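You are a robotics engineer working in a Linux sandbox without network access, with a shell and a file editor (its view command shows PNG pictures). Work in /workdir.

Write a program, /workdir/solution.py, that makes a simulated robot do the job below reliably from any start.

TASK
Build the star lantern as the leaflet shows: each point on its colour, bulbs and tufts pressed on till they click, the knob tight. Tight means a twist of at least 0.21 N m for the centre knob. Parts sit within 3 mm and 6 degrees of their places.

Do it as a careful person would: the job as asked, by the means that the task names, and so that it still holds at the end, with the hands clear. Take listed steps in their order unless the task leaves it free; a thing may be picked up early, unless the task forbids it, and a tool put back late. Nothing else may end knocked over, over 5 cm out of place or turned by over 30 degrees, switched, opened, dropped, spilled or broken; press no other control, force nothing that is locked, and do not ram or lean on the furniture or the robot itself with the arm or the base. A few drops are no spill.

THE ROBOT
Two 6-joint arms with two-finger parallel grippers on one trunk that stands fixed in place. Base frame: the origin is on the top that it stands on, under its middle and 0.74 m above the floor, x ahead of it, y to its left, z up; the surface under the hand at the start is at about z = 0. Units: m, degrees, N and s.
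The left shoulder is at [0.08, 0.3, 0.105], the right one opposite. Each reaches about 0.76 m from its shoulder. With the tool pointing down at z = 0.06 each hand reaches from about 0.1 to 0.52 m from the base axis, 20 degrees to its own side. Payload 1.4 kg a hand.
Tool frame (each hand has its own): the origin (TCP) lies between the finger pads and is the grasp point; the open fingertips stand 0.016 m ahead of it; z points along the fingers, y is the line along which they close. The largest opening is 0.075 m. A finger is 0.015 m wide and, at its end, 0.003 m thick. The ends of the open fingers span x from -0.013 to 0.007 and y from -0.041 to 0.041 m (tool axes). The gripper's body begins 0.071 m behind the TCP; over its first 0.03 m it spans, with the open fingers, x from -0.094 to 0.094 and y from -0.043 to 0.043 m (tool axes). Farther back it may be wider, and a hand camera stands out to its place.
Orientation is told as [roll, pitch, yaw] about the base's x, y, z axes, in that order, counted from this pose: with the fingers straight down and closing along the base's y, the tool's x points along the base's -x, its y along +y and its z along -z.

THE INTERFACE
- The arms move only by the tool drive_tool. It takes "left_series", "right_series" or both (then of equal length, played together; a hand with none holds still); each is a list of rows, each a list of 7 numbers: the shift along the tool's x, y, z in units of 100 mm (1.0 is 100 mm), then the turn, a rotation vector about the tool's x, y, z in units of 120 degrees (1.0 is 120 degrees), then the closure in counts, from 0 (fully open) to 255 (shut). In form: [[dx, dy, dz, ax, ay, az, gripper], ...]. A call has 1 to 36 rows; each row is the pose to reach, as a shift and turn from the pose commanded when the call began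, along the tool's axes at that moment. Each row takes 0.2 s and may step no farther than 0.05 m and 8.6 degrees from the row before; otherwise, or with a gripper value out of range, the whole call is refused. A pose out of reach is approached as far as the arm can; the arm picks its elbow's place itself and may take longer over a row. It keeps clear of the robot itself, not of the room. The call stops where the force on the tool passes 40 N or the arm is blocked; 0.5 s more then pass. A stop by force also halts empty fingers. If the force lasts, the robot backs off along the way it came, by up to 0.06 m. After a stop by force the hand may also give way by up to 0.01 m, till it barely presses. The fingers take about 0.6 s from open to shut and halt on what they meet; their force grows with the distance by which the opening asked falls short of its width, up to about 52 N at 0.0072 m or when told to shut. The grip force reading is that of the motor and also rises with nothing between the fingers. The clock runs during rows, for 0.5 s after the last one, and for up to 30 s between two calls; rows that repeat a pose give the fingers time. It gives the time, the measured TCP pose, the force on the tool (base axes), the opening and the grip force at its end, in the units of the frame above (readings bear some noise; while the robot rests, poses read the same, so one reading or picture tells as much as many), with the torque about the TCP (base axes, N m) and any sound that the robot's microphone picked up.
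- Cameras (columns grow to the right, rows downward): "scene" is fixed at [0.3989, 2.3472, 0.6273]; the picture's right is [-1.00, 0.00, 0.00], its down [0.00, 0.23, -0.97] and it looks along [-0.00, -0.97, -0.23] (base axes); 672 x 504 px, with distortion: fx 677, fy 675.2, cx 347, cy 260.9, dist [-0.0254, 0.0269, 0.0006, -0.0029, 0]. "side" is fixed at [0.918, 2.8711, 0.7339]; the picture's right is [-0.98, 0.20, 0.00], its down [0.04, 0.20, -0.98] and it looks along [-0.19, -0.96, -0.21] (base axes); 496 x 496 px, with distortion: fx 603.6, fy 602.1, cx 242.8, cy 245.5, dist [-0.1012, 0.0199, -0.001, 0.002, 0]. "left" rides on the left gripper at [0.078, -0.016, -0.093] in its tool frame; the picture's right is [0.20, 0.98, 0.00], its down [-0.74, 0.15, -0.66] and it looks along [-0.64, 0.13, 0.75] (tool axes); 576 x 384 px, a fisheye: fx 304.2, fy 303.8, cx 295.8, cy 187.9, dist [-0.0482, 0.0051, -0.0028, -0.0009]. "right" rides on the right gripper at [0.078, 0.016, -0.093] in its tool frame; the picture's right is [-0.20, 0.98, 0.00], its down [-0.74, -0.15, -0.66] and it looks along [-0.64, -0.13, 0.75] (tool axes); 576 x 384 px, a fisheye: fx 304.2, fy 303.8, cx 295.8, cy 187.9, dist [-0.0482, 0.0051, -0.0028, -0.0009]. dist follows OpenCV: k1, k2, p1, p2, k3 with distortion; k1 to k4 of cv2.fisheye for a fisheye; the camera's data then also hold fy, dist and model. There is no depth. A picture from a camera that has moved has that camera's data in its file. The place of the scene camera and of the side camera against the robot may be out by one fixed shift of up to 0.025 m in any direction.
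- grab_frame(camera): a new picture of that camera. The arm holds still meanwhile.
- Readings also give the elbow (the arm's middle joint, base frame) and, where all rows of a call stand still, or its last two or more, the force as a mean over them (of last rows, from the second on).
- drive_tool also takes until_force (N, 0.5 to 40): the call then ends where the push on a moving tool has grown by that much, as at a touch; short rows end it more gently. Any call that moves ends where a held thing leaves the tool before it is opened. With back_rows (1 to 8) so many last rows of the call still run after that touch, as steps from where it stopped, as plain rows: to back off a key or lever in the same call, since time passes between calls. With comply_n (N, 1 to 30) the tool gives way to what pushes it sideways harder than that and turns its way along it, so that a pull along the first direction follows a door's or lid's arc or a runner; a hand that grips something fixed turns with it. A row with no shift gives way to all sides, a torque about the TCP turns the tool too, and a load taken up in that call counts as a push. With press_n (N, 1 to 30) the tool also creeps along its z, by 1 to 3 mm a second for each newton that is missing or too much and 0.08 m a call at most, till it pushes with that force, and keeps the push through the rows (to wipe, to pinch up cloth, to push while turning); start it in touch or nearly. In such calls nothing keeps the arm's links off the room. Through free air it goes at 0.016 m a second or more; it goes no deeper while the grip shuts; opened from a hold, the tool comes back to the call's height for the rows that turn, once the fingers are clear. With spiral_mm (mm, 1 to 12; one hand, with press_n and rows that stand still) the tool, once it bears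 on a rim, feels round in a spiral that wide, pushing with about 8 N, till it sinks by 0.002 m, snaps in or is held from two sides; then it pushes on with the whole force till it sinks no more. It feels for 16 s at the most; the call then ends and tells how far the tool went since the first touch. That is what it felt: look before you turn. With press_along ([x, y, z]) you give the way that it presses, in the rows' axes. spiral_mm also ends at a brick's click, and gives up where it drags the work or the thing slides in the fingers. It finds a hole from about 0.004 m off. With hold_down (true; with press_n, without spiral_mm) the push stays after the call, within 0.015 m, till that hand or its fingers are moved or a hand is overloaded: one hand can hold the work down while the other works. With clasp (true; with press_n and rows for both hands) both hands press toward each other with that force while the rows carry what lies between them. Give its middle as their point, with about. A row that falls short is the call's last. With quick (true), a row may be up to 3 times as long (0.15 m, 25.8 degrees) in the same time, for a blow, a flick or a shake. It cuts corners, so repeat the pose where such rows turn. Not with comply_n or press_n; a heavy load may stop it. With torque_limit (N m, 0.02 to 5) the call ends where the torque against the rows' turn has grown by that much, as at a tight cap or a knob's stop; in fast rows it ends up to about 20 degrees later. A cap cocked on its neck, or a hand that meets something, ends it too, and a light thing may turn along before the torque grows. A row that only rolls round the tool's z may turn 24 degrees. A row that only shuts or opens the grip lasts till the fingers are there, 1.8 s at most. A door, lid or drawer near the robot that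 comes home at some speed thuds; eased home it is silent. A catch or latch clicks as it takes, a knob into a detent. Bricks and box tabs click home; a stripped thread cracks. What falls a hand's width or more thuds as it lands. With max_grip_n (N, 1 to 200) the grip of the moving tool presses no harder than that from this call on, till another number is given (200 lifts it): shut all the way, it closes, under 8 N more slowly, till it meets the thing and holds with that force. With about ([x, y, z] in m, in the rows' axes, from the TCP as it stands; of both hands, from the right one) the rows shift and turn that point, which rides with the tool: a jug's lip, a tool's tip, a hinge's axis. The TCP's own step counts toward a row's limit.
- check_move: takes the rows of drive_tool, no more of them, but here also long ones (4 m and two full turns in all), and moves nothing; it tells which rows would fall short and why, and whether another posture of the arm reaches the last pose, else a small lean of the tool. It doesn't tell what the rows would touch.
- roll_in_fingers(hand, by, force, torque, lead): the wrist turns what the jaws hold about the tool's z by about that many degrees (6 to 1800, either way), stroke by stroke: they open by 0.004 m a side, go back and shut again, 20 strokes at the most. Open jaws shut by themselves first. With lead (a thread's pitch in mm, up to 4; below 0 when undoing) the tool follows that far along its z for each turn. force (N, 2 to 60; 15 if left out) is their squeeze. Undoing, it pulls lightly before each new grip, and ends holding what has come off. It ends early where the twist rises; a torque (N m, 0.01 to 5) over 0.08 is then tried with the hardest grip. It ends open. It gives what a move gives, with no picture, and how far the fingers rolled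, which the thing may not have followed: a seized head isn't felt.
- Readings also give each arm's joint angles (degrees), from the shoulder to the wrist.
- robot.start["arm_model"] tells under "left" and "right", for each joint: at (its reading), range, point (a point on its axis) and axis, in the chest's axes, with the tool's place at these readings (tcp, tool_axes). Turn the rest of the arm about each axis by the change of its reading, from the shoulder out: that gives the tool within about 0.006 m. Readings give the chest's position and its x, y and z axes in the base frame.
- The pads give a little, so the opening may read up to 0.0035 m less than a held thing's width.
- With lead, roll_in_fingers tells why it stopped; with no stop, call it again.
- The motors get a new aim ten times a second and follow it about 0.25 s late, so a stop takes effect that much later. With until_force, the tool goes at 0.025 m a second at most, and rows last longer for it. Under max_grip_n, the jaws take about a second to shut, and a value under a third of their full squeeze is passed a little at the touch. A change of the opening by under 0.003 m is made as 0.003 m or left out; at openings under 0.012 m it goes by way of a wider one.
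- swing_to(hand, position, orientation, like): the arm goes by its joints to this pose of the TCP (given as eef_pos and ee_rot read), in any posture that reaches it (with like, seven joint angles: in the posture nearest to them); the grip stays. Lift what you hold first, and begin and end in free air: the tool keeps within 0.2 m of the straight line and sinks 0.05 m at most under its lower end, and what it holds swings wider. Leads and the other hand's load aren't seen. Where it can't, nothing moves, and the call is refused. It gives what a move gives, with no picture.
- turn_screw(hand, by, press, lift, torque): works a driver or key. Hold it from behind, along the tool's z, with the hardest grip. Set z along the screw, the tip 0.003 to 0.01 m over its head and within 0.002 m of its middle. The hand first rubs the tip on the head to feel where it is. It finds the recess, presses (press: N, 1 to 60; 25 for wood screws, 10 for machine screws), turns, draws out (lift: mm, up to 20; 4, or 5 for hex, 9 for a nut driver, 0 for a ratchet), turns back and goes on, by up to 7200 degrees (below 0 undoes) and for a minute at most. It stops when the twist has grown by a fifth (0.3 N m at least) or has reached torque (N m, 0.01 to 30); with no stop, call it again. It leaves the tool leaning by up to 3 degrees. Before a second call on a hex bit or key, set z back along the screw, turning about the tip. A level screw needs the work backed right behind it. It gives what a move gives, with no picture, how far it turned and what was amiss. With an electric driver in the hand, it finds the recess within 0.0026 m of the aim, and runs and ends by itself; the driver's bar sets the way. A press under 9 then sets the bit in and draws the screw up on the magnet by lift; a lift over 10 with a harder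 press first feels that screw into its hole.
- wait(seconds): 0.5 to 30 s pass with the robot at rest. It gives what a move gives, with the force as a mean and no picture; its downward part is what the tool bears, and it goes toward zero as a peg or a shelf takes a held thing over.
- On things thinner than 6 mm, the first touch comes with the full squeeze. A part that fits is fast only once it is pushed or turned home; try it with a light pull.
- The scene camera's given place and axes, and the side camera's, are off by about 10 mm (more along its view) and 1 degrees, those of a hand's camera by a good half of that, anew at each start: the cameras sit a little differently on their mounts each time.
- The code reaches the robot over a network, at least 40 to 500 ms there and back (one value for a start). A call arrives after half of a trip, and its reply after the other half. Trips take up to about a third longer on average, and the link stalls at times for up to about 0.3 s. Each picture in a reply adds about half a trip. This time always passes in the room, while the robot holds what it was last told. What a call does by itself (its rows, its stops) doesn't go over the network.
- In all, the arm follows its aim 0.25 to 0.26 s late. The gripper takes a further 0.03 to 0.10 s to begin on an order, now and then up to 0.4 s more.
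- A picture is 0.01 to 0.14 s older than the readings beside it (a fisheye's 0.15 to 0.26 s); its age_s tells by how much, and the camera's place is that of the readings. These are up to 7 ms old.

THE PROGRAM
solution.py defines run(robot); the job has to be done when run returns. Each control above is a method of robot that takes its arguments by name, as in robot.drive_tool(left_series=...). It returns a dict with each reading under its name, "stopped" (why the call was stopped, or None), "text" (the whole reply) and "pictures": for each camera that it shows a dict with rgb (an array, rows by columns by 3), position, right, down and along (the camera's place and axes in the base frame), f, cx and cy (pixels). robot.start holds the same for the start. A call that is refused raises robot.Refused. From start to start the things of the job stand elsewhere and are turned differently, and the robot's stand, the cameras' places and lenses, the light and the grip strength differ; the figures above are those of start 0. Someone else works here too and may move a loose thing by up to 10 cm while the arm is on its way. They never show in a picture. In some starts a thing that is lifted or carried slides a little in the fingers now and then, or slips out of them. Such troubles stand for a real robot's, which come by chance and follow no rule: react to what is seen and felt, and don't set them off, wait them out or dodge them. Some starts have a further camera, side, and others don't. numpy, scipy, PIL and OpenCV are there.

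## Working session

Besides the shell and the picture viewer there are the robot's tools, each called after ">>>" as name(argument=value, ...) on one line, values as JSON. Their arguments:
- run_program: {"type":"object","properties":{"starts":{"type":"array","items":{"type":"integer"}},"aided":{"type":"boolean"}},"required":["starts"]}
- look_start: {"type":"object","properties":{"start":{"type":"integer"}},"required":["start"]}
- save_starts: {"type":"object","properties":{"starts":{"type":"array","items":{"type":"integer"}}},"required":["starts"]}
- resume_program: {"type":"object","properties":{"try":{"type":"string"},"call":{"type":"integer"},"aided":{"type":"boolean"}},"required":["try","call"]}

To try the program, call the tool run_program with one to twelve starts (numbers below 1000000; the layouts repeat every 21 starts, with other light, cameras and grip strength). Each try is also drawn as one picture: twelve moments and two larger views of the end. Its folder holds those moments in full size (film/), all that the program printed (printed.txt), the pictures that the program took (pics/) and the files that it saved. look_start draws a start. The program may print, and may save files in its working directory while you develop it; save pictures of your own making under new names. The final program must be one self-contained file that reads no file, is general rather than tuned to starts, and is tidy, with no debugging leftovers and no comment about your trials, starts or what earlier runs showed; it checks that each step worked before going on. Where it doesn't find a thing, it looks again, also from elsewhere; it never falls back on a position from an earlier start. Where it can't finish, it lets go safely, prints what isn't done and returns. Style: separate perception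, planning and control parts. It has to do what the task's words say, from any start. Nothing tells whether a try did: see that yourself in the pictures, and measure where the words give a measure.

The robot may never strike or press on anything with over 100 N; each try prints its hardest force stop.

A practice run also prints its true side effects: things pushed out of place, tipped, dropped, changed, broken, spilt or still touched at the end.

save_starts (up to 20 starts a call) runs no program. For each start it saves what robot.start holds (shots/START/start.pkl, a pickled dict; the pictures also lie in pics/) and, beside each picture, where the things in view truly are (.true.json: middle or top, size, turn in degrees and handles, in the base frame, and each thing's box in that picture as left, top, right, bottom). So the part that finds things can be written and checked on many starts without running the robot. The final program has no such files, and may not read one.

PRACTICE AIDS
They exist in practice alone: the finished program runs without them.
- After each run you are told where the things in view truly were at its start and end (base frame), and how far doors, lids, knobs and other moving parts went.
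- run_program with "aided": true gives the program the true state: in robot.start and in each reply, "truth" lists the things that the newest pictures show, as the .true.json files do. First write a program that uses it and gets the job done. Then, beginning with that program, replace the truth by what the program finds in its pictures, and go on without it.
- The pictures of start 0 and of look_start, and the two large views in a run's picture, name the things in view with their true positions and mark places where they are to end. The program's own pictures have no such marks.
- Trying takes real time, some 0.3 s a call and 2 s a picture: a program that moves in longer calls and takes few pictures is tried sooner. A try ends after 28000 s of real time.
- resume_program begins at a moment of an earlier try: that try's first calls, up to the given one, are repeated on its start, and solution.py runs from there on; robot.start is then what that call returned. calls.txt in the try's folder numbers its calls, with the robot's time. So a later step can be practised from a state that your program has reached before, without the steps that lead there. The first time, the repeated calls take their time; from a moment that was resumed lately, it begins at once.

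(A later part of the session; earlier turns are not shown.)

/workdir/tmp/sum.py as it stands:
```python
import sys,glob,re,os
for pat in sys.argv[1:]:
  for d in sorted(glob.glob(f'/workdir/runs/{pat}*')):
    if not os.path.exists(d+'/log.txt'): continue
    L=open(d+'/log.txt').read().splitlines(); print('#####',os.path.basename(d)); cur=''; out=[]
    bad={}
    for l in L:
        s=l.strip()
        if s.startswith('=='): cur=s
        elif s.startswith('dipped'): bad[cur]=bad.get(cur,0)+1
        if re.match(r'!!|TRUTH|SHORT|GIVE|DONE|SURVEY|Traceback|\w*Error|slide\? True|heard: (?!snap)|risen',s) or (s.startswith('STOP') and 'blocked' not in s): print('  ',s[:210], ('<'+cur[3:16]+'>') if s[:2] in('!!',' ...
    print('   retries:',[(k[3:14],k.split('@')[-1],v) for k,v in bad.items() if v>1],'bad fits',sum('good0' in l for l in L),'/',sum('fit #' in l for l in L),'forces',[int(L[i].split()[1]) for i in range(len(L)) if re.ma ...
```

>>> run_program(starts=[316,324,331,334,337,345,320,325,329,317,318,319])

```text
start 316: the program ran to its end; ended at 112 s after 40 calls; force stops 0; side effects: none; picture: runs/058_start316/film.png
truly, at the start (base frame, m): star frame middle [0.51, -0.065, 0.039], turned -179.0 degrees; red star point middle [0.786, -0.045, 0.032], turned 0.0 degrees; yellow star point middle [0.284, -0.149, 0.032], turned -86.0 degrees; green star point middle [0.765, -0.179, 0.032], turned 1.0 degrees; blue star point middle [0.741, 0.077, 0.032], turned 0.0 degrees; white star point middle [0.179, -0.225, 0.032], turned -96.0 degrees; centre rosette middle [0.066, -0.129, 0.009], turned 170.0 degrees; lantern bulb middle [0.313, 0.097, 0.022], turned 158.0 degrees; lantern bulb middle [0.274, 0.113, 0.022], turned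 158.0 degrees; lantern bulb middle [0.236, 0.129, 0.022], turned 158.0 degrees; lantern bulb middle [0.197, 0.145, 0.022], turned 158.0 degrees; lantern bulb middle [0.158, 0.161, 0.022], turned 158.0 degrees; tinsel tuft middle [0.298, 0.024, 0.014], turned -151.0 degrees; tinsel tuft middle [0.234, 0.016, 0.014], turned -176.0 degrees; tinsel tuft middle [0.153, 0.041, 0.014], turned 168.0 degrees; tinsel tuft middle [0.154, -0.052, 0.014], turned 166.0 degrees
truly, at the end (base frame, m): star frame middle [0.482, 0.009, 0.039], turned -180.0 degrees; red star point middle [0.786, -0.045, 0.032], turned 0.0 degrees; yellow star point middle [0.284, -0.149, 0.032], turned -86.0 degrees; green star point middle [0.765, -0.179, 0.032], turned 1.0 degrees; blue star point middle [0.741, 0.077, 0.032], turned 0.0 degrees; white star point middle [0.179, -0.225, 0.032], turned -96.0 degrees; centre rosette middle [0.066, -0.129, 0.009], turned 170.0 degrees; lantern bulb middle [0.313, 0.097, 0.022], turned 158.0 degrees; lantern bulb middle [0.274, 0.113, 0.022], turned 158.0 degrees; lantern bulb middle [0.236, 0.129, 0.022], turned 158.0 degrees; lantern bulb middle [0.197, 0.145, 0.022], turned 158.0 degrees; lantern bulb middle [0.158, 0.161, 0.022], turned 158.0 degrees; tinsel tuft middle [0.298, 0.024, 0.014], turned -151.0 degrees; tinsel tuft middle [0.234, 0.016, 0.014], turned -176.0 degrees; tinsel tuft middle [0.153, 0.041, 0.014], turned 168.0 degrees; tinsel tuft middle [0.154, -0.052, 0.014], turned 166.0 degrees
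ne 2267, in find_all
    survey.calibrate(arm, 5)
    ~~~~~~~~~~~~~~~~^^^^^^^^
  File "/workdir/src/lantern.py", line 2247, in calibrate
    self.take(arm)
    ~~~~~~~~~^^^^^
  File "/workdir/src/lantern.py", line 2154, in take
    raise Missing(frame)
lantern.Missing: the frame is not where it was

start 324: the simulator could not run this start; take another

start 331: the program ran to its end; ended at 1767 s after 999 calls; force stops 0; side effects: none; picture: runs/058_start331/film.png
truly, at the start (base frame, m): star frame middle [0.482, -0.041, 0.039], turned 179.0 degrees; red star point middle [0.789, -0.043, 0.032], turned 5.0 degrees; yellow star point middle [0.265, -0.116, 0.032], turned -98.0 degrees; green star point middle [0.761, -0.168, 0.032], turned -3.0 degrees; blue star point middle [0.757, 0.083, 0.032], turned -2.0 degrees; white star point middle [0.146, -0.122, 0.032], turned -91.0 degrees; centre rosette middle [0.038, -0.117, 0.009], turned 169.0 degrees; lantern bulb middle [0.357, 0.162, 0.022], turned 163.0 degrees; lantern bulb middle [0.317, 0.175, 0.022], turned 163.0 degrees; lantern bulb middle [0.277, 0.187, 0.022], turned 163.0 degrees; lantern bulb middle [0.236, 0.2, 0.022], turned 163.0 degrees; lantern bulb middle [0.196, 0.212, 0.022], turned 163.0 degrees; tinsel tuft middle [0.286, 0.031, 0.014], turned 165.0 degrees; tinsel tuft middle [0.23, 0.052, 0.014], turned -167.0 degrees; tinsel tuft middle [0.222, 0.005, 0.014], turned 171.0 degrees; tinsel tuft middle [0.172, 0.094, 0.014], turned -155.0 degrees
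truly, at the end (base frame, m): star frame middle [0.465, -0.055, 0.039], turned -180.0 degrees; red star point middle [0.466, -0.133, 0.038], turned -90.0 degrees; yellow star point middle [0.385, -0.076, 0.038], turned -162.0 degrees; green star point middle [0.416, 0.021, 0.038], turned 127.0 degrees; blue star point middle [0.515, 0.021, 0.038], turned 55.0 degrees; white star point middle [0.546, -0.074, 0.038], turned -18.0 degrees; centre rosette middle [0.466, -0.048, 0.062], turned 171.0 degrees; tinsel tuft middle [0.594, -0.006, 0.025], turned 168.0 degrees; tinsel tuft middle [0.545, -0.157, 0.025], turned 154.0 degrees; tinsel tuft middle [0.465, 0.087, 0.025], turned -159.0 degrees; tinsel tuft middle [0.387, -0.158, 0.025], turned 139.0 degrees; tinsel tuft middle [0.337, -0.007, 0.025], turned 78.0 degrees; centre knob middle [0.465, -0.048, 0.081], turned -18.0 degrees; bulb block middle [0.277, 0.187, 0.008], turned 162.0 degrees; lantern leaflet middle [0.533, -0.336, 0.133], turned 179.0 degrees

start 334: the program ran to its end; ended at 2697 s after 1212 calls; force stops 0; side effects: none; picture: runs/058_start334/film.png
truly, at the start (base frame, m): star frame middle [0.501, -0.072, 0.039], turned -178.0 degrees; red star point middle [0.8, -0.033, 0.032], turned 5.0 degrees; yellow star point middle [0.273, -0.143, 0.032], turned -101.0 degrees; green star point middle [0.752, -0.177, 0.032], turned 12.0 degrees; blue star point middle [0.729, 0.172, 0.032], turned 2.0 degrees; white star point middle [0.153, -0.136, 0.032], turned -98.0 degrees; centre rosette middle [-0.001, -0.12, 0.009], turned -160.0 degrees; tinsel tuft middle [0.422, 0.123, 0.014], turned -155.0 degrees; tinsel tuft middle [0.312, -0.017, 0.014], turned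 154.0 degrees; centre knob middle [0.029, 0.119, 0.011], turned -149.0 degrees; lantern leaflet middle [0.51, -0.362, 0.133], turned 179.0 degrees; bulb block middle [0.175, 0.134, 0.008], turned -158.0 degrees
truly, at the end (base frame, m): star frame middle [0.466, 0.13, 0.039], turned -180.0 degrees; red star point middle [0.466, 0.052, 0.038], turned -89.0 degrees; yellow star point middle [0.386, 0.11, 0.038], turned -162.0 degrees; green star point middle [0.416, 0.204, 0.038], turned 126.0 degrees; blue star point middle [0.515, 0.205, 0.038], turned 54.0 degrees; white star point middle [0.547, 0.11, 0.038], turned -18.0 degrees; centre rosette middle [0.466, 0.137, 0.062], turned 156.0 degrees; tinsel tuft middle [0.465, 0.271, 0.025], turned -155.0 degrees; tinsel tuft middle [0.546, 0.027, 0.025], turned 173.0 degrees; tinsel tuft middle [0.594, 0.179, 0.025], turned -165.0 degrees; tinsel tuft middle [0.387, 0.027, 0.025], turned 65.0 degrees; centre knob middle [0.466, 0.136, 0.081], turned -52.0 degrees; bulb block middle [0.176, 0.133, 0.008], turned -158.0 degrees; lantern leaflet middle [0.51, -0.362, 0.133], turned 179.0 degrees

start 337: the program ran to its end; ended at 2412 s after 1361 calls; force stops 0; side effects: none; picture: runs/058_start337/film.png
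truly, at the start (base frame, m): star frame middle [0.51, -0.065, 0.039], turned -179.0 degrees; red star point middle [0.786, -0.045, 0.032], turned 0.0 degrees; yellow star point middle [0.284, -0.149, 0.032], turned -86.0 degrees; green star point middle [0.765, -0.179, 0.032], turned 1.0 degrees; blue star point middle [0.741, 0.077, 0.032], turned 0.0 degrees; white star point middle [0.179, -0.225, 0.032], turned -96.0 degrees; centre rosette middle [0.066, -0.129, 0.009], turned 170.0 degrees; lantern bulb middle [0.313, 0.097, 0.022], turned 158.0 degrees; lantern bulb middle [0.274, 0.113, 0.022], turned 158.0 degrees; lantern bulb middle [0.236, 0.129, 0.022], turned 158.0 degrees; tinsel tuft middle [0.298, 0.024, 0.014], turned -151.0 degrees; tinsel tuft middle [0.234, 0.016, 0.014], turned -176.0 degrees; tinsel tuft middle [0.153, 0.041, 0.014], turned 168.0 degrees; tinsel tuft middle [0.154, -0.052, 0.014], turned 166.0 degrees; tinsel tuft middle [0.044, 0.071, 0.014], turned -166.0 degrees; lantern leaflet middle [0.529, -0.352, 0.133], turned -179.0 degrees
truly, at the end (base frame, m): star frame middle [0.435, -0.085, 0.039], turned 176.0 degrees; red star point middle [0.43, -0.163, 0.038], turned -93.0 degrees; yellow star point middle [0.353, -0.099, 0.038], turned -166.0 degrees; green star point middle [0.39, -0.006, 0.038], turned 122.0 degrees; blue star point middle [0.49, -0.013, 0.038], turned 50.0 degrees; white star point middle [0.514, -0.11, 0.038], turned -22.0 degrees; centre rosette middle [0.436, -0.078, 0.062], turned 153.0 degrees; tinsel tuft middle [0.508, -0.193, 0.025], turned 165.0 degrees; tinsel tuft middle [0.566, -0.045, 0.025], turned -157.0 degrees; tinsel tuft middle [0.31, -0.029, 0.025], turned -167.0 degrees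; tinsel tuft middle [0.349, -0.182, 0.025], turned 97.0 degrees; tinsel tuft middle [0.444, 0.056, 0.025], turned -80.0 degrees; centre knob middle [0.435, -0.078, 0.081], turned -57.0 degrees; bulb block middle [0.237, 0.132, 0.008], turned 157.0 degrees; lantern leaflet middle [0.529, -0.352, 0.133], turned -179.0 degrees

start 345: the simulator could not run this start; take another

start 320: the program ran to its end; ended at 1452 s after 802 calls; force stops 0; side effects: none; picture: runs/058_start320/film.png
truly, at the start (base frame, m): star frame middle [0.36, 0.282, 0.039], turned -91.0 degrees; red star point middle [0.341, 0.603, 0.032], turned 78.0 degrees; yellow star point middle [0.466, 0.063, 0.032], turned -3.0 degrees; green star point middle [0.456, 0.603, 0.032], turned 98.0 degrees; blue star point middle [0.195, 0.527, 0.032], turned 103.0 degrees; white star point middle [0.518, -0.057, 0.032], turned 2.0 degrees; centre rosette middle [0.397, -0.169, 0.009], turned -98.0 degrees; lantern bulb middle [0.157, 0.079, 0.022], turned -109.0 degrees; lantern bulb middle [0.129, 0.0, 0.022], turned -109.0 degrees; tinsel tuft middle [0.264, 0.081, 0.014], turned -95.0 degrees; tinsel tuft middle [0.358, 0.092, 0.014], turned -112.0 degrees; tinsel tuft middle [0.387, -0.046, 0.014], turned -99.0 degrees; tinsel tuft middle [0.269, 0.033, 0.014], turned -87.0 degrees; tinsel tuft middle [0.216, -0.012, 0.014], turned -124.0 degrees; centre knob middle [0.247, -0.073, 0.011], turned -76.0 degrees; lantern leaflet middle [0.645, 0.369, 0.133], turned -86.0 degrees
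truly, at the end (base frame, m): star frame middle [0.358, 0.282, 0.039], turned -91.0 degrees; red star point middle [0.437, 0.28, 0.038], turned -1.0 degrees; yellow star point middle [0.376, 0.201, 0.038], turned -74.0 degrees; green star point middle [0.283, 0.234, 0.038], turned -146.0 degrees; blue star point middle [0.285, 0.333, 0.038], turned 142.0 degrees; white star point middle [0.381, 0.362, 0.038], turned 71.0 degrees; centre rosette middle [0.351, 0.281, 0.062], turned -38.0 degrees; lantern bulb middle [0.418, 0.28, 0.03], turned -66.0 degrees; lantern bulb middle [0.374, 0.344, 0.03], turned -23.0 degrees; tinsel tuft middle [0.307, 0.154, 0.025], turned -84.0 degrees; tinsel tuft middle [0.459, 0.2, 0.025], turned -77.0 degrees; tinsel tuft middle [0.217, 0.285, 0.025], turned 2.0 degrees; tinsel tuft middle [0.313, 0.411, 0.025], turned -18.0 degrees; centre knob middle [0.352, 0.282, 0.081], turned -149.0 degrees; bulb block middle [0.129, 0.001, 0.008], turned -109.0 degrees; lantern leaflet middle [0.645, 0.369, 0.133], turned -86.0 degrees

start 325: the program ran to its end; ended at 1602 s after 856 calls; force stops 0; side effects: none; picture: runs/058_start325/film.png
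truly, at the start (base frame, m): star frame middle [0.292, 0.361, 0.039], turned -85.0 degrees; red star point middle [0.295, 0.608, 0.032], turned 95.0 degrees; yellow star point middle [0.389, 0.116, 0.032], turned -10.0 degrees; green star point middle [0.436, 0.617, 0.032], turned 87.0 degrees; blue star point middle [0.188, 0.663, 0.032], turned 97.0 degrees; white star point middle [0.424, -0.004, 0.032], turned -3.0 degrees; centre rosette middle [0.404, -0.122, 0.009], turned -119.0 degrees; lantern bulb middle [0.082, 0.134, 0.022], turned -75.0 degrees; lantern bulb middle [0.093, 0.094, 0.022], turned -75.0 degrees; lantern bulb middle [0.104, 0.053, 0.022], turned -75.0 degrees; lantern bulb middle [0.114, 0.013, 0.022], turned -75.0 degrees; lantern bulb middle [0.125, -0.028, 0.022], turned -75.0 degrees; tinsel tuft middle [0.23, 0.142, 0.014], turned -64.0 degrees; tinsel tuft middle [0.289, 0.152, 0.014], turned -87.0 degrees; tinsel tuft middle [0.221, 0.083, 0.014], turned -97.0 degrees; tinsel tuft middle [0.254, -0.089, 0.014], turned -63.0 degrees
truly, at the end (base frame, m): star frame middle [0.318, 0.431, 0.039], turned -84.0 degrees; red star point middle [0.396, 0.44, 0.038], turned 7.0 degrees; yellow star point middle [0.347, 0.353, 0.038], turned -66.0 degrees; green star point middle [0.25, 0.374, 0.038], turned -137.0 degrees; blue star point middle [0.238, 0.473, 0.038], turned 150.0 degrees; white star point middle [0.329, 0.514, 0.038], turned 78.0 degrees; centre rosette middle [0.311, 0.43, 0.062], turned -37.0 degrees; tinsel tuft middle [0.411, 0.522, 0.025], turned -22.0 degrees; tinsel tuft middle [0.177, 0.415, 0.025], turned 40.0 degrees; tinsel tuft middle [0.256, 0.553, 0.025], turned 16.0 degrees; tinsel tuft middle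 [0.284, 0.298, 0.025], turned -21.0 degrees; tinsel tuft middle [0.429, 0.364, 0.025], turned -2.0 degrees; centre knob middle [0.312, 0.431, 0.081], turned -157.0 degrees; lantern leaflet middle [0.603, 0.411, 0.133], turned -92.0 degrees; bulb block middle [0.104, 0.054, 0.008], turned -75.0 degrees

start 329: the program ran to its end; ended at 1653 s after 878 calls; force stops 0; side effects: none; picture: runs/058_start329/film.png
truly, at the start (base frame, m): star frame middle [0.298, 0.363, 0.039], turned -91.0 degrees; red star point middle [0.29, 0.613, 0.032], turned 96.0 degrees; yellow star point middle [0.389, 0.147, 0.032], turned -1.0 degrees; green star point middle [0.458, 0.635, 0.032], turned 69.0 degrees; blue star point middle [0.171, 0.614, 0.032], turned 103.0 degrees; white star point middle [0.356, 0.019, 0.032], turned 0.0 degrees; centre rosette middle [0.406, -0.125, 0.009], turned -73.0 degrees; lantern bulb middle [0.114, 0.145, 0.022], turned -83.0 degrees; lantern bulb middle [0.119, 0.103, 0.022], turned -83.0 degrees; lantern bulb middle [0.124, 0.061, 0.022], turned -83.0 degrees; lantern bulb middle [0.129, 0.019, 0.022], turned -83.0 degrees; lantern bulb middle [0.133, -0.022, 0.022], turned -83.0 degrees; tinsel tuft middle [0.265, 0.181, 0.014], turned -91.0 degrees; tinsel tuft middle [0.248, 0.113, 0.014], turned -111.0 degrees; tinsel tuft middle [0.245, 0.023, 0.014], turned -78.0 degrees; tinsel tuft middle [0.215, -0.029, 0.014], turned -107.0 degrees
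truly, at the end (base frame, m): star frame middle [0.298, 0.448, 0.039], turned -90.0 degrees; red star point middle [0.377, 0.448, 0.038], turned -1.0 degrees; yellow star point middle [0.318, 0.368, 0.038], turned -72.0 degrees; green star point middle [0.223, 0.399, 0.038], turned -144.0 degrees; blue star point middle [0.223, 0.499, 0.038], turned 144.0 degrees; white star point middle [0.318, 0.529, 0.038], turned 72.0 degrees; centre rosette middle [0.291, 0.448, 0.062], turned 1.0 degrees; lantern bulb middle [0.357, 0.448, 0.03], turned -39.0 degrees; lantern bulb middle [0.238, 0.41, 0.03], turned 11.0 degrees; lantern bulb middle [0.311, 0.386, 0.03], turned 9.0 degrees; lantern bulb middle [0.312, 0.511, 0.03], turned 34.0 degrees; lantern bulb middle [0.238, 0.488, 0.03], turned 59.0 degrees; tinsel tuft middle [0.401, 0.527, 0.025], turned -55.0 degrees; tinsel tuft middle [0.25, 0.577, 0.025], turned -19.0 degrees; tinsel tuft middle [0.156, 0.449, 0.025], turned -18.0 degrees; tinsel tuft middle [0.249, 0.32, 0.025], turned -36.0 degrees

start 317: the program ran to its end; ended at 1837 s after 946 calls; force stops 0; side effects: none; picture: runs/058_start317/film.png
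truly, at the start (base frame, m): star frame middle [0.475, 0.17, 0.039], turned -130.0 degrees; red star point middle [0.644, 0.362, 0.032], turned 40.0 degrees; yellow star point middle [0.36, -0.051, 0.032], turned -39.0 degrees; green star point middle [0.744, 0.295, 0.032], turned 54.0 degrees; blue star point middle [0.546, 0.474, 0.032], turned 44.0 degrees; white star point middle [0.299, -0.149, 0.032], turned -41.0 degrees; centre rosette middle [0.217, -0.249, 0.009], turned -120.0 degrees; lantern bulb middle [0.211, 0.133, 0.022], turned -159.0 degrees; lantern bulb middle [0.172, 0.118, 0.022], turned -159.0 degrees; lantern bulb middle [0.133, 0.103, 0.022], turned -159.0 degrees; lantern bulb middle [0.094, 0.087, 0.022], turned -159.0 degrees; lantern bulb middle [0.055, 0.072, 0.022], turned -159.0 degrees; tinsel tuft middle [0.272, 0.061, 0.014], turned -153.0 degrees; tinsel tuft middle [0.245, 0.004, 0.014], turned -136.0 degrees; tinsel tuft middle [0.193, -0.019, 0.014], turned -122.0 degrees; tinsel tuft middle [0.233, -0.064, 0.014], turned -99.0 degrees
truly, at the end (base frame, m): star frame middle [0.442, 0.178, 0.039], turned -130.0 degrees; red star point middle [0.502, 0.129, 0.038], turned -40.0 degrees; yellow star point middle [0.406, 0.104, 0.038], turned -112.0 degrees; green star point middle [0.353, 0.189, 0.038], turned 176.0 degrees; blue star point middle [0.417, 0.264, 0.038], turned 104.0 degrees; white star point middle [0.508, 0.227, 0.038], turned 32.0 degrees; centre rosette middle [0.437, 0.182, 0.062], turned -71.0 degrees; tinsel tuft middle [0.487, 0.308, 0.025], turned -113.0 degrees; tinsel tuft middle [0.47, 0.052, 0.025], turned -90.0 degrees; tinsel tuft middle [0.323, 0.111, 0.025], turned -74.0 degrees;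 tinsel tuft middle [0.572, 0.174, 0.025], turned -86.0 degrees; tinsel tuft middle [0.333, 0.269, 0.025], turned -30.0 degrees; centre knob middle [0.437, 0.183, 0.081], turned 121.0 degrees; bulb block middle [0.133, 0.103, 0.008], turned -158.0 degrees

start 318: the program ran to its end; ended at 1945 s after 1021 calls; force stops 0; side effects: none; picture: runs/058_start318/film.png
truly, at the start (base frame, m): star frame middle [0.477, 0.171, 0.039], turned -131.0 degrees; red star point middle [0.636, 0.372, 0.032], turned 54.0 degrees; yellow star point middle [0.356, -0.035, 0.032], turned -34.0 degrees; green star point middle [0.773, 0.258, 0.032], turned 47.0 degrees; blue star point middle [0.562, 0.464, 0.032], turned 54.0 degrees; white star point middle [0.279, -0.119, 0.032], turned -42.0 degrees; centre rosette middle [0.2, -0.263, 0.009], turned -104.0 degrees; lantern bulb middle [0.225, 0.082, 0.022], turned -143.0 degrees; lantern bulb middle [0.192, 0.057, 0.022], turned -143.0 degrees; lantern bulb middle [0.158, 0.032, 0.022], turned -143.0 degrees; lantern bulb middle [0.124, 0.007, 0.022], turned -143.0 degrees; lantern bulb middle [0.091, -0.018, 0.022], turned -143.0 degrees; tinsel tuft middle [0.27, 0.244, 0.014], turned -122.0 degrees; tinsel tuft middle [0.265, 0.052, 0.014], turned -143.0 degrees; tinsel tuft middle [0.146, 0.112, 0.014], turned -120.0 degrees; tinsel tuft middle [0.184, -0.035, 0.014], turned -122.0 degrees
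truly, at the end (base frame, m): star frame middle [0.447, 0.179, 0.039], turned -131.0 degrees; red star point middle [0.506, 0.127, 0.038], turned -41.0 degrees; yellow star point middle [0.409, 0.106, 0.038], turned -114.0 degrees; green star point middle [0.358, 0.191, 0.038], turned 175.0 degrees; blue star point middle [0.423, 0.266, 0.038], turned 102.0 degrees; white star point middle [0.514, 0.226, 0.038], turned 31.0 degrees; centre rosette middle [0.442, 0.183, 0.062], turned 23.0 degrees; tinsel tuft middle [0.341, 0.273, 0.025], turned -134.0 degrees; tinsel tuft middle [0.576, 0.171, 0.025], turned -150.0 degrees; tinsel tuft middle [0.326, 0.115, 0.025], turned -119.0 degrees; tinsel tuft middle [0.471, 0.052, 0.025], turned -64.0 degrees; tinsel tuft middle [0.496, 0.308, 0.025], turned -35.0 degrees; centre knob middle [0.442, 0.184, 0.081], turned -177.0 degrees; bulb block middle [0.158, 0.033, 0.008], turned -143.0 degrees

start 319: the program ran to its end; ended at 1739 s after 967 calls; force stops 0; side effects: none; picture: runs/058_start319/film.png
truly, at the start (base frame, m): star frame middle [0.489, 0.174, 0.039], turned -137.0 degrees; red star point middle [0.648, 0.372, 0.032], turned 53.0 degrees; yellow star point middle [0.339, -0.039, 0.032], turned -41.0 degrees; green star point middle [0.755, 0.302, 0.032], turned 54.0 degrees; blue star point middle [0.421, 0.486, 0.032], turned 47.0 degrees; white star point middle [0.294, -0.148, 0.032], turned -43.0 degrees; centre rosette middle [0.185, -0.205, 0.009], turned -138.0 degrees; lantern bulb middle [0.176, 0.214, 0.022], turned -142.0 degrees; lantern bulb middle [0.143, 0.188, 0.022], turned -142.0 degrees; lantern bulb middle [0.109, 0.162, 0.022], turned -142.0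 degrees; lantern bulb middle [0.076, 0.136, 0.022], turned -142.0 degrees; lantern bulb middle [0.043, 0.11, 0.022], turned -142.0 degrees; tinsel tuft middle [0.303, 0.095, 0.014], turned -104.0 degrees; tinsel tuft middle [0.192, 0.057, 0.014], turned -141.0 degrees; tinsel tuft middle [0.243, 0.02, 0.014], turned -109.0 degrees; tinsel tuft middle [0.121, 0.057, 0.014], turned -144.0 degrees
truly, at the end (base frame, m): star frame middle [0.472, 0.201, 0.039], turned -142.0 degrees; red star point middle [0.521, 0.139, 0.038], turned -51.0 degrees; yellow star point middle [0.42, 0.135, 0.038], turned -124.0 degrees; green star point middle [0.387, 0.229, 0.038], turned 165.0 degrees; blue star point middle [0.465, 0.29, 0.038], turned 93.0 degrees; white star point middle [0.546, 0.235, 0.038], turned 21.0 degrees; centre rosette middle [0.468, 0.206, 0.062], turned -98.0 degrees; lantern bulb middle [0.404, 0.223, 0.03], turned -171.0 degrees; lantern bulb middle [0.465, 0.272, 0.03], turned -139.0 degrees; lantern bulb middle [0.431, 0.151, 0.03], turned 162.0 degrees; lantern bulb middle [0.53, 0.229, 0.03], turned 0.0 degrees; lantern bulb middle [0.509, 0.154, 0.03], turned -30.0 degrees; tinsel tuft middle [0.543, 0.318, 0.025], turned -63.0 degrees; tinsel tuft middle [0.473, 0.071, 0.025], turned -107.0 degrees; tinsel tuft middle [0.598, 0.169, 0.025], turned -35.0 degrees; tinsel tuft middle [0.341, 0.159, 0.025], turned -94.0 degrees
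```

```bash
cd /workdir && ls runs | grep ^058 && python tmp/sum.py 058 | grep -v "SHORT\|knocked away \[\]\|risen\|SURVEY"; echo; cat runs/058_start316/printed.txt | tail -60; tail -30 runs/058_start316/log.txt
```

```text
058_start316
058_start317
058_start318
058_start319
058_start320
058_start325
058_start329
058_start331
058_start334
058_start337
##### 058_start316
   !! frame moved in survey @20 <>
   !! frame moved in survey @26 <>
   !! frame moved in survey @34 <>
   Traceback (most recent call last): 
   retries: [] bad fits 9 / 13 forces [] []
##### 058_start317
   !! TROUBLE the tuft is not where it was @874 <tuft left cos>
   DONE 
   retries: [] bad fits 16 / 739 forces [22, 22, 22, 22, 22, 10, 16, 16, 16, 16] ['checkpoint 945 left 0 cpu 193']
##### 058_start318
   STOP stopped in row 7 (left hand): the held thing left the tool; the commanded pose is now the measured one <red point lef>
   !! TROUBLE stopped in row 7 (left hand): the held thing left the tool; the commanded pose is now the measured one @297 <red point lef>
   slide? True [ 0.28 -1.79 -1.47  0.18  0.33 -0.45] <rosette left >
   DONE 
   retries: [('tuft left c', '854', 5)] bad fits 18 / 755 forces [22, 27, 22, 22, 22, 16, 16, 16, 10, 16] ['checkpoint 1020 left 0 cpu 204']
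##### 058_start319
   DONE 
   retries: [('tuft left c', '885', 4)] bad fits 16 / 746 forces [27, 22, 22, 16, 27, 10, 16, 16, 16, 10] ['checkpoint 966 left 0 cpu 160']
##### 058_start320
   DONE 
   retries: [] bad fits 5 / 565 forces [22, 22, 27, 27, 27, 16, 16, 16, 16, 16] ['checkpoint 801 left 0 cpu 137']
##### 058_start325
   DONE 
   retries: [('bulb left c', '100', 2), ('bulb left c', '138', 2), ('bulb left c', '220', 3)] bad fits 5 / 630 forces [27, 27, 27, 27, 22, 10, 16, 16, 16, 16] ['checkpoint 855 left 0 cpu 168']
##### 058_start329
   !! TROUBLE the white point is not where it was @291 <white point l>
   STOP stopped in row 6 (left hand): the held thing left the tool; the commanded pose is now the measured one <green point l>
   !! TROUBLE stopped in row 6 (left hand): the held thing left the tool; the commanded pose is now the measured one @381 <green point l>
   DONE 
   retries: [] bad fits 6 / 666 forces [22, 22, 22, 27, 22, 16, 16, 16, 16, 10] ['checkpoint 877 left 0 cpu 232']
##### 058_start331
   slide? True [-0.22 -1.43  0.89  5.61 -1.24  1.27] <bulb right co>
   slide? True [ 0.37  0.55  2.73 -0.   -0.38 -0.46] <green point r>
   DONE 
   retries: [] bad fits 22 / 789 forces [27, 22, 22, 32, 16, 16, 16, 10, 10, 16] ['checkpoint 998 left 0 cpu 182']
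##### 058_start334
   !! TROUBLE the red point is not where it was @306 <draw left [ 0>
   !! TROUBLE the white point is not where it was @439 <white point r>
   DONE 
   retries: [('bulb right ', '165', 2), ('blue point ', '521', 2), ('tuft left c', '1096', 3)] bad fits 38 / 977 forces [22, 16, 22, 27, 22, 16, 22, 10, 16, 16] ['checkpoint 1211 left 0 cpu 297']
##### 058_start337
   !! TROUBLE the frame is not where it was @401 <white point r>
   slide? True [-0.66 -2.11 -5.14  5.49 -1.72  0.12] <white point r>
   !! TROUBLE something is in the way of the tuft @1199 <tuft right co>
   !! TROUBLE something is in the way of the tuft @1276 <tuft right co>
   DONE 
   retries: [('rosette rig', '547', 2), ('tuft right ', '931', 2), ('tuft right ', '1065', 11)] bad fits 113 / 1047 forces [22, 22, 27, 27, 27, 16, 16, 16, 10, 10] ['checkpoint 1360 left 0 cpu 269']

ne 2267, in find_all
    survey.calibrate(arm, 5)
    ~~~~~~~~~~~~~~~~^^^^^^^^
  File "/workdir/src/lantern.py", line 2247, in calibrate
    self.take(arm)
    ~~~~~~~~~^^^^^
  File "/workdir/src/lantern.py", line 2154, in take
    raise Missing(frame)
lantern.Missing: the frame is not where it was

   fit #26 frame good0 m0.21 t0.15 n923 [ 0.45 -1.4  -0.12 -0.   -0.07  0.12]
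  !! frame moved in survey @26
   find frame 1 views  False [] 0s
   find frame 1 views  True [0.27] 0s
   fit #32 frame good0 m0.21 t0.19 n892 [ 2.35 -0.89 -0.64 -0.03  0.14 -0.03]
   fit #34 frame good0 m0.20 t0.19 n851 [ 1.54 -0.84 -0.31  0.02  0.05  0.08]
  !! frame moved in survey @34
   find frame 1 views  True [0.28] 0s
   fit #38 frame good0 m0.25 t0.28 n809 [-0.12 -0.03  0.53 -0.05 -0.04  0.02]
   fit #40 frame good0 m0.24 t0.22 n911 [ 0.01 -0.78 -0.26  0.01 -0.03  0.  ]
Traceback (most recent call last):
  File "/workdir/src/devkit.py", line 120, in main
    try: body(robot)
         ~~~~^^^^^^^
  File "/workdir/src/devkit.py", line 114, in whole
    B=begin(robot)
  File "/workdir/src/devkit.py", line 82, in begin
    B=Builder(Rig(Counting(robot),World(kit()))); look_round(B.rig); compare(B.world,start_no()); checkpoint(B); return B
                                                  ~~~~~~~~~~^^^^^^^
  File "/workdir/src/lantern.py", line 2291, in look_round
    return find_all(rig, survey)
  File "/workdir/src/lantern.py", line 2267, in find_all
    survey.calibrate(arm, 5)
    ~~~~~~~~~~~~~~~~^^^^^^^^
  File "/workdir/src/lantern.py", line 2247, in calibrate
    self.take(arm)
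    ~~~~~~~~~^^^^^
  File "/workdir/src/lantern.py", line 2154, in take
    raise Missing(frame)
lantern.Missing: the frame is not where it was
```

```bash
cd /workdir && cat src/devkit.py | head -150; ls runs/058_start324 runs/058_start345 2>&1 | head -40
```

```text
import sys,os,pickle,time,traceback; sys.path[:0]=['/workdir/tmp','/workdir/src']
from lantern import *
import lantern, lay
np.set_printoptions(precision=2,suppress=True,linewidth=190)
KIND={'star frame':'frame','lantern bulb':'bulb','tinsel tuft':'tuft','centre knob':'knob','centre rosette':'rosette'}
SHOW6=np.array([1000]*3+[1/DEG]*3)
def start_no(): return int(os.getcwd().split('start')[-1].split('_')[0])
def tpose(t):
    a=np.radians(t['yaw']); c=np.array(t['centre']); n=t['name']
    if n=='star frame': return flat_pose(c[0],c[1],a+np.pi/2)@pose([-.0065,0,0])
    P=flat_pose(c[0],c[1],a,max(t['foot_top_z'][0],0))
    return P@pose([-.0191,0,0]) if 'point' in n else P
def true_things(s):
    out=[]
    for t in lay.things(s%21):
        n=t['name']
        if 'point' in n: c=n.split()[0]; th=Thing('point',point_shape(c),c)
        elif n in KIND: th=Thing(KIND[n],globals()[KIND[n]+'_shape']())
        else: continue
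        th.true=tpose(t); out.append(th)
    return out
def true_world(s):
    T=true_things(s); W=World(T+[Thing('leaflet',leaflet_shape()),Thing('block',block_shape())])
    for t in T: W.put(t,t.true,np.array([1,1,.2,.002*1000,.002*1000,10*(not t.shape.round)])*MM)
    fr=[t for t in T if t.kind=='frame'][0]; W.put(W.things[-2],fr.true@pose([.19,0,0]),np.zeros(6))
    b=np.array([t.true[:3,3] for t in T if t.kind=='bulb']).reshape(-1,3)
    if len(b)>1: d=b[0]-b[1]; W.put(W.things[-1],flat_pose(*b.mean(0)[:2],bearing(d)),np.zeros(6))
    return W
VERB=[2]; RAW=[]; QUIET=[0]; CALLS=[0]
def _v(self):
    r=self.robot.grab_frame(camera=self.hand); d=r["pictures"][self.hand]; v=self.state(Picture(d))
    v.no=CALLS[0]; RAW.append((self.hand,d,v.motors,v.lag,v.opening)); v.raw=RAW[-1]; del RAW[:-3]; watch(r.get('truth')); TR[0]=r.get('truth'); return v
Arm.view=_v
TRUTH={}
def watch(truth):
    if isinstance(truth,dict): truth=truth.get('things',[])
    for t in truth or []:
        n=t['name']; c=np.array(t['centre']); old=TRUTH.setdefault(n,[])
        if all(np.linalg.norm(c-o)>.008 for o in old):
            if old and (t['foot_top_z'][0]<.008 or t['tilt']>12) and (len(old)>=5 or n.split()[1] not in('bulb','tuft')): print('   TRUTH',n,t['centre'],t['yaw'],'tilt',t['tilt'],t['foot_top_z'])
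            old.append(c)
def compare(W,s):
    T=true_things(s); fr=W.things[0]; A=[t for t in T if t.kind=='frame'][0].true@inverse(fr.pose); out=[]
    for t in W.things:
        if t.kind in('frame','block'): continue
        if t.pose is None: out.append(t.name+' MISSING'); continue
        if t.kind=='leaflet': rel=inverse(fr.pose)@t.pose; out.append(f'leaflet {rel[:2,3]} {yaw_of(rel)/DEG:.0f}'); continue
        e=min([np.linalg.norm((A@t.pose-u.true)[:2,3])*1000 for u in T if u.name==t.name]+[999]); out.append(f'{t.name[:4]} {e:.0f}')
    print('SURVEY',', '.join(out))
def log(*a,level=1):
    if level<=VERB[0]: print(' '*2*level+' '.join(f'{x:.2f}' if isinstance(x,float) and abs(x)>.1 else f'{x:.4f}' if isinstance(x,float) else str(x) for x in a),f'@{CALLS[0]}' if str(a[0])[:2] in('==','!!') else '')
def log_seat(arm,thing,seat,tag='seat'):
    p=arm.tool@thing.pose if thing.holder else thing.pose; R=turn(2,bearing(arm.tool[:3,1])-np.pi/2) if arm else np.eye(3); d=difference(p,seat)
    print(f'  {tag} {thing.kind}',both(R.T)@d*SHOW6*[1,1,1,1,1,not thing.shape.round])
class Counting:
    def __init__(s,robot): s._r=robot; s.start=robot.start; s.Refused=robot.Refused
    def __getattr__(s,k):
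        f=getattr(s._r,k)
        def g(**kw):
            CALLS[0]+=1; r=f(**kw)
            for l in r['text'].splitlines():
                if l.startswith('heard'): print('   ',l,f'@{CALLS[0]}')
            return r
        return g
def checkpoint(B):
    rig=B.rig; rb=rig.robot; rig.robot=None
    rig.view=None
    for a in rig.arms.values(): a.robot=None
    for v in rig.samples.values(): v.picture.__dict__.pop('colours',None); v.picture.image=v.picture.image[:,:,:1].astype(np.uint8); v.raw=None
    pickle.dump((B,CALLS[0]),open(f'ck{CALLS[0]}.pkl','wb')); rig.robot=rb
    for a in rig.arms.values(): a.robot=rb
    print(f'checkpoint {CALLS[0]} left {len(B.steps)} cpu {time.process_time():.0f}')
def restore(robot,path):
    B,CALLS[0]=pickle.load(open(path,'rb')); B.rig.robot=rb=Counting(robot)
    for a in B.rig.arms.values(): a.robot=rb
    reshape(B.world)
    return B
def reshape(W):
    for t,u in zip(W.things,kit()): t.shape=u.shape; t.handle=getattr(t,'handle',t.kind)
def begin(robot):
    if robot.start['t']>0: return restore(robot,open('/workdir/tmp/resume.txt').read().strip())
    B=Builder(Rig(Counting(robot),World(kit()))); look_round(B.rig); compare(B.world,start_no()); checkpoint(B); return B
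def overlay(view,fit,text):
    im=cv2.resize(np.asarray(view.raw[1]['rgb'])[:,:,::-1],None,fx=3,fy=3,interpolation=cv2.INTER_CUBIC)
    px=getattr(fit,'pixels',view.picture.project(apply(fit.pose,fit.shape.corners)))
    for u in px: cv2.circle(im,(int((u[0]*3+1)*16),int((u[1]*3+1)*16)),20,(255,0,255),-1,cv2.LINE_AA,4)
    c=(px.min(0)+px.max(0))/2*3; h=max(np.ptp(px,axis=0).max()*3*.7,110); M=np.array([[-190/h,0,190+c[0]*190/h],[0,-190/h,190+c[1]*190/h]])
    im=cv2.warpAffine(cv2.GaussianBlur(im,(0,0),max(h/500,.3)),M,(380,380)); cv2.putText(im,text,(3,14),0,.45,(0,255,255),1); return im
SHOW=[lambda thing,fit: not fit.good]
def log_fit(world,view,thing,fit):
    if QUIET[0]: return
    if VERB[0]>=2 or not fit.good: print(f'   fit #{view.no} {thing.name} good{int(fit.good)} m{fit.match:.2f} t{fit.tint:.2f} n{fit.count}',fit.twist*SHOW6)
    n=f'{view.no:04d}_{thing.name.replace(" ","")}'
    if not fit.good: pickle.dump((world,view.raw,world.things.index(thing)),open(f'case_{n}.pkl','wb'))
    if SHOW[0](thing,fit): cv2.imwrite(f'fit_{n}.png',overlay(view,fit,f'{view.no} {thing.name} m{fit.match:.2f} t{fit.tint:.2f} n{fit.count}'))
_find=lantern.find
OFFERS=[None]
def log_offers(offers): OFFERS[0]=offers
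lantern.log_offers=log_offers
TR=[None]
def log_views(world,views,thing,area): pickle.dump((world,[v.raw for v in views],world.things.index(thing),area,TR[0]),open(f'insp_{CALLS[0]:04d}.pkl','wb'))
lantern.log_views=log_views
def _f(world,views,things,area=AREA,fallen=False):
    QUIET[0]=1; miss=[t for t in things if t.pose is None]; t0=time.process_time(); r=_find(world,views,things,area,fallen); QUIET[0]=0
    if miss: print('   find',things[0].name,len(views),'views',[np.r_[t.pose[:3,3]*1000,lean_of(t.pose)/DEG].round() for t in miss if t.pose is not None] if fallen else '',r,np.array(sorted([o[0] for o in OFFERS[0]])[::-1][:len(miss)+2]),f'{time.process_time()-t0:.0f}s')
    return r
def log_move(arm,before,at,sense):
    free=sys._getframe(2).f_code.co_name
    held=[t.kind for t in arm.world.things if t.holder==arm.hand]
    with open('moves.pkl','ab') as f: pickle.dump((CALLS[0],arm.hand,held,free,before,at,arm.angles,sense,arm.command,arm.motors,arm.learnt.copy()),f)
lantern.log_move=log_move
lantern.find=_f; lantern.log=log; lantern.log_fit=log_fit; lantern.log_seat=log_seat; lantern.log_step=checkpoint
def whole(robot):
    B=begin(robot)
    try: B.build(); print('DONE')
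    except (Trouble,robot.Refused) as e: print('GIVE UP',e,B.steps)
    B.let_go()
def main(robot,body):
    out=sys.stdout; sys.stdout=open('log.txt','w',buffering=1)
    try: body(robot)
    except Exception: traceback.print_exc(file=sys.stdout); print(traceback.format_exc()[-300:],file=out)
    sys.stdout=out
DROP=[False]; DRNG=np.random.default_rng(5); LAST=[None]
_rows=Arm.rows; _drive=Arm.drive
def _r(self,start,commands):
    out=_rows(self,start,commands); rows=out[self.hand+'_series']
    if DROP[0] is True and len(rows)>7 and any(t.holder==self.hand for t in self.world.things) and sys._getframe(4).f_code.co_name=="travel":
        k=int(DRNG.integers(0,len(rows)-5)); c=closure_for(self.opening+.008)
        for r in rows[k:]: r[6]=c
        print('   DROP at row',k,'of',len(rows),self.chain.tool(commands[min(k+2,len(rows)-1)])[:3,3]); DROP[0]='done'
    return out
def _d(self,commands,**kw):
    _drive(self,commands,**kw)
    if DROP[0]=='done':
        DROP[0]=False; self.fingers(0); raise Trouble('dropped on purpose')
ls: cannot access 'runs/058_start324': No such file or directory
ls: cannot access 'runs/058_start345': No such file or directory
```

```bash
cd /workdir && cat runs/058_start316/log.txt | head -30; ls runs/058_start316 runs/058_start316/pics | head -80; cat parts/30_vision.py
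```

```text
   find frame 1 views  True [0.3] 1s
   find leaflet 2 views  True [0.33 0.28 0.24] 1s
   fit #6 frame good0 m0.24 t0.43 n1004 [52.78 18.93 17.94 -2.66  7.68 -1.17]
   fit #8 frame good1 m0.89 t0.99 n772 [ 54.07  68.35 -20.13  -2.3    1.67  -1.29]
   fit #10 frame good1 m0.85 t0.99 n893 [ -3.52 -12.26   0.53  -0.15  -1.62  -2.9 ]
   fit #12 frame good1 m0.82 t0.98 n827 [ 5.19 -1.82 -3.14  0.61  0.77  0.19]
   fit #15 frame good1 m0.88 t0.98 n1006 [ 2.97  0.06  2.44 -0.27  0.11  0.4 ]
   find leaflet 7 views  True [0.35 0.33 0.3 ] 2s
   fit #18 frame good0 m0.28 t0.19 n967 [-0.88  7.65  1.76 -1.22 -0.55 -0.14]
   fit #20 frame good0 m0.30 t0.20 n926 [ 1.27  0.22  0.29  0.09 -0.   -0.09]
  !! frame moved in survey @20
   find frame 1 views  True [0.26] 0s
   fit #24 frame good0 m0.23 t0.24 n853 [ 0.76  0.3  -0.64  0.03 -0.01  0.05]
   fit #26 frame good0 m0.21 t0.15 n923 [ 0.45 -1.4  -0.12 -0.   -0.07  0.12]
  !! frame moved in survey @26
   find frame 1 views  False [] 0s
   find frame 1 views  True [0.27] 0s
   fit #32 frame good0 m0.21 t0.19 n892 [ 2.35 -0.89 -0.64 -0.03  0.14 -0.03]
   fit #34 frame good0 m0.20 t0.19 n851 [ 1.54 -0.84 -0.31  0.02  0.05  0.08]
  !! frame moved in survey @34
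   find frame 1 views  True [0.28] 0s
   fit #38 frame good0 m0.25 t0.28 n809 [-0.12 -0.03  0.53 -0.05 -0.04  0.02]
   fit #40 frame good0 m0.24 t0.22 n911 [ 0.01 -0.78 -0.26  0.01 -0.03  0.  ]
Traceback (most recent call last):
  File "/workdir/src/devkit.py", line 120, in main
    try: body(robot)
         ~~~~^^^^^^^
  File "/workdir/src/devkit.py", line 114, in whole
    B=begin(robot)
  File "/workdir/src/devkit.py", line 82, in begin
runs/058_start316:
calls.txt
case_0006_frame.pkl
case_0018_frame.pkl
case_0020_frame.pkl
case_0024_frame.pkl
case_0026_frame.pkl
case_0032_frame.pkl
case_0034_frame.pkl
case_0038_frame.pkl
case_0040_frame.pkl
film
film.png
fit_0006_frame.png
fit_0018_frame.png
fit_0020_frame.png
fit_0024_frame.png
fit_0026_frame.png
fit_0032_frame.png
fit_0034_frame.png
fit_0038_frame.png
fit_0040_frame.png
log.txt
moves.pkl
pics
printed.txt
solution.py

runs/058_start316/pics:
000_left.json
000_left.png
000_right.json
000_right.png
000_scene.json
000_scene.png
000_side.json
000_side.png
001_left.json
001_left.png
002_right.json
002_right.png
008_left.json
008_left.png
010_left.json
010_left.png
013_left.json
013_left.png
016_left.json
016_left.png
020_left.json
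020_left.png
026_right.json
026_right.png
028_right.json
028_right.png
031_right.json
031_right.png
033_left.json
033_left.png
036_left.json
036_left.png
039_right.json
039_right.png
041_right.json
041_right.png
044_left.json
044_left.png
046_left.json
046_left.png
049_right.json
049_right.png
052_left.json
052_left.png
054_left.json
054_left.png


# =============================================================================
# Perception: single pictures
# =============================================================================

WOOD = np.array([0.25, -0.39, 4.9])
# A colour is a product of ramps over (log red/green, log blue/green, log green, raw brightness):
# their weights, the value where the ramp is 0 and the value where it is 1.
COLOUR_RULES = {
    "wood": [((1, 0, 0, 0), 0.14, 0.2), ((1, 0.6, 0, 0), 0.18, 0.1), ((0.9, 1, 0, 0), -0.32, -0.24), ((0, 0, 1, 0), 3.8, 4.2)],
    "white": [((1, 0, 0, 0), 0.2, 0.13), ((1, 0, 0, 0), -0.16, -0.08), ((0, 1, 0, 0), -0.58, -0.44),
              ((0, 1, 0, 0), 0.14, 0.06), ((0, 0, 1, 0), 4.2, 4.6)],
    "red": [((1, 0.6, 0, 0), 0.14, 0.3), ((1, 0, 0, 0), 0.1, 0.25)],
    "yellow": [((0.9, 1, 0, 0), -0.22, -0.37), ((1, 0, 0, 0), -0.1, 0)],
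    "green": [((1, 0, 0, 0), -0.08, -0.22), ((0, 1, 0, 0), -0.08, -0.22)],
    "blue": [((0, 1, 0, 0), 0.03, 0.13), ((-0.3, 1, 0, 0), 0, 0.1), ((0, 0, 0, 1), 40, 60)],
    "dark": [((0, 0, 0, 1), 115, 45)],
}


class Picture:
    """One fisheye picture: its lens, its colours and the search for edges."""

    def __init__(self, data):
        self.focal = np.array([data["f"], data["fy"]])
        self.centre = np.array([data["cx"], data["cy"]])
        self.k = np.r_[data["dist"][::-1], 1]
        self.image = cv2.GaussianBlur(np.asarray(data["rgb"], np.float32), (0, 0), 0.7)
        self.size = np.array(self.image.shape[1::-1])

    def project(self, points):
        """Pixels of points given in the camera's axes."""
        r = np.hypot(points[..., 0], points[..., 1]) + 1e-12
        angle = np.minimum(np.arctan2(r, points[..., 2]), 1.5)
        return points[..., :2] * (angle * np.polyval(self.k, angle ** 2) / r)[..., None] * self.focal + self.centre

    def inside(self, pixels, border=4):
        within = np.all((pixels > border) & (pixels < self.size - 1 - border), axis=-1)
        return within & (np.linalg.norm((pixels - self.centre) / self.focal, axis=-1) < 0.96)

    @staticmethod
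    def sample(image, pixels):
        flat = pixels.reshape(-1, 2).astype(np.float32)
        grid = np.resize(flat, (len(flat) // 1024 + 1, 1024, 2))
        values = cv2.remap(image, grid, None, cv2.INTER_LINEAR, borderMode=cv2.BORDER_REPLICATE)
        return values.reshape(grid.shape[0] * 1024, -1)[:len(flat)].reshape(pixels.shape[:-1] + image.shape[2:])

    def tints(self):
        """Log colour ratios and brightness, balanced on the table's wood."""
        red, green, blue = cv2.split(np.log(self.image + 8))
        tints = cv2.merge([red - green, blue - green, green])
        some, wood = tints[::4, ::4].reshape(-1, 3), WOOD
        for _ in range(4):
            near = some[(np.linalg.norm(some[:, :2] - wood[:2], axis=1) < 0.15) & (some[:, 2] > 4)]
            wood = np.median(near, axis=0) if len(near) > 300 else wood
        return tints + (WOOD - wood).astype(np.float32)

    @cached_property
    def colours(self):
        """For each name in COLOURS, how much every pixel has of it (0 to 1)."""
        tints = np.dstack([self.tints(), self.image.max(2)])
        return np.array([np.prod([np.clip((tints @ np.float32(w) - zero) / (full - zero), 0, 1)
                                  for w, zero, full in COLOUR_RULES[name]], axis=0) for name in COLOURS])

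    def find_edges(self, pixels, normals, reach, inner=None):
        """Distance along each normal to the best edge within reach, and its strength (0 to 1).

        With inner colours the edge is where that colour ends, else where the picture changes.
        """
        offsets = np.arange(-reach - 3, reach + 3.01, 0.5)
        rays = pixels[:, None] + normals[:, None] * offsets[:, None]
        if inner is None:
            side = (normals[:, ::-1] * [-1, 1])[:, None]
            values = sum(self.sample(self.image, rays + s * side) for s in (-1, 0, 1)) / 3
            change = np.linalg.norm(values[:, 6:-4] - values[:, 4:-6], axis=2) / 30
        else:
            values = np.zeros(rays.shape[:2])
            for c in np.unique(inner):
                values[inner == c] = self.sample(self.colours[c], rays[inner == c])
            change = sum(values[:, 5 - s:-5 - s] - np.roll(values, -s, axis=1)[:, 5:-5] for s in (1, 3, 5)) / 2.4
        offsets = offsets[6:-6]
        before, middle, after = change[:, :-2], change[:, 1:-1], change[:, 2:]
        peaks = middle * (middle >= before) * (middle > after)
        best = np.arange(len(pixels)), (peaks * np.exp(-(offsets / reach) ** 2)).argmax(1)
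        bend = np.minimum(before[best] - 2 * middle[best] + after[best], -1e-6)
        return offsets[best[1]] + np.clip((before[best] - after[best]) / bend / 4, -0.5, 0.5), np.clip(peaks[best], 0, 1)


def image_edges(picture, points, directions):
    """Pixels and outward normals of edge points in camera axes, and the normals' pull on the points."""
    pixels = picture.project(points)
    slopes = np.stack([picture.project(points + step) - pixels for step in np.eye(3) * 1e-5], -1) * 1e5
    tangents = unit(np.einsum("nij,nj->ni", slopes, directions))
    normals = tangents[:, ::-1] * [-1, 1]
    return pixels, normals, np.einsum("ni,nij->nj", normals, slopes)


def hidden(points, eye, faces):
    """Which points have one of these convex bodies between them and the eye."""
    out = np.zeros(len(points), bool)
    for body in faces:
        depth = -0.3 * MM - body[:, 3] - points @ body[:, :3].T
        rate = (eye - points) @ body[:, :3].T
        at = depth / np.where(np.abs(rate) < 1e-9, 1e-9, rate)
        out |= np.where(rate < 0, at, 0).max(1).clip(0) < np.where(rate >= 0, at, 1).min(1).clip(None, 1)
    return out
```

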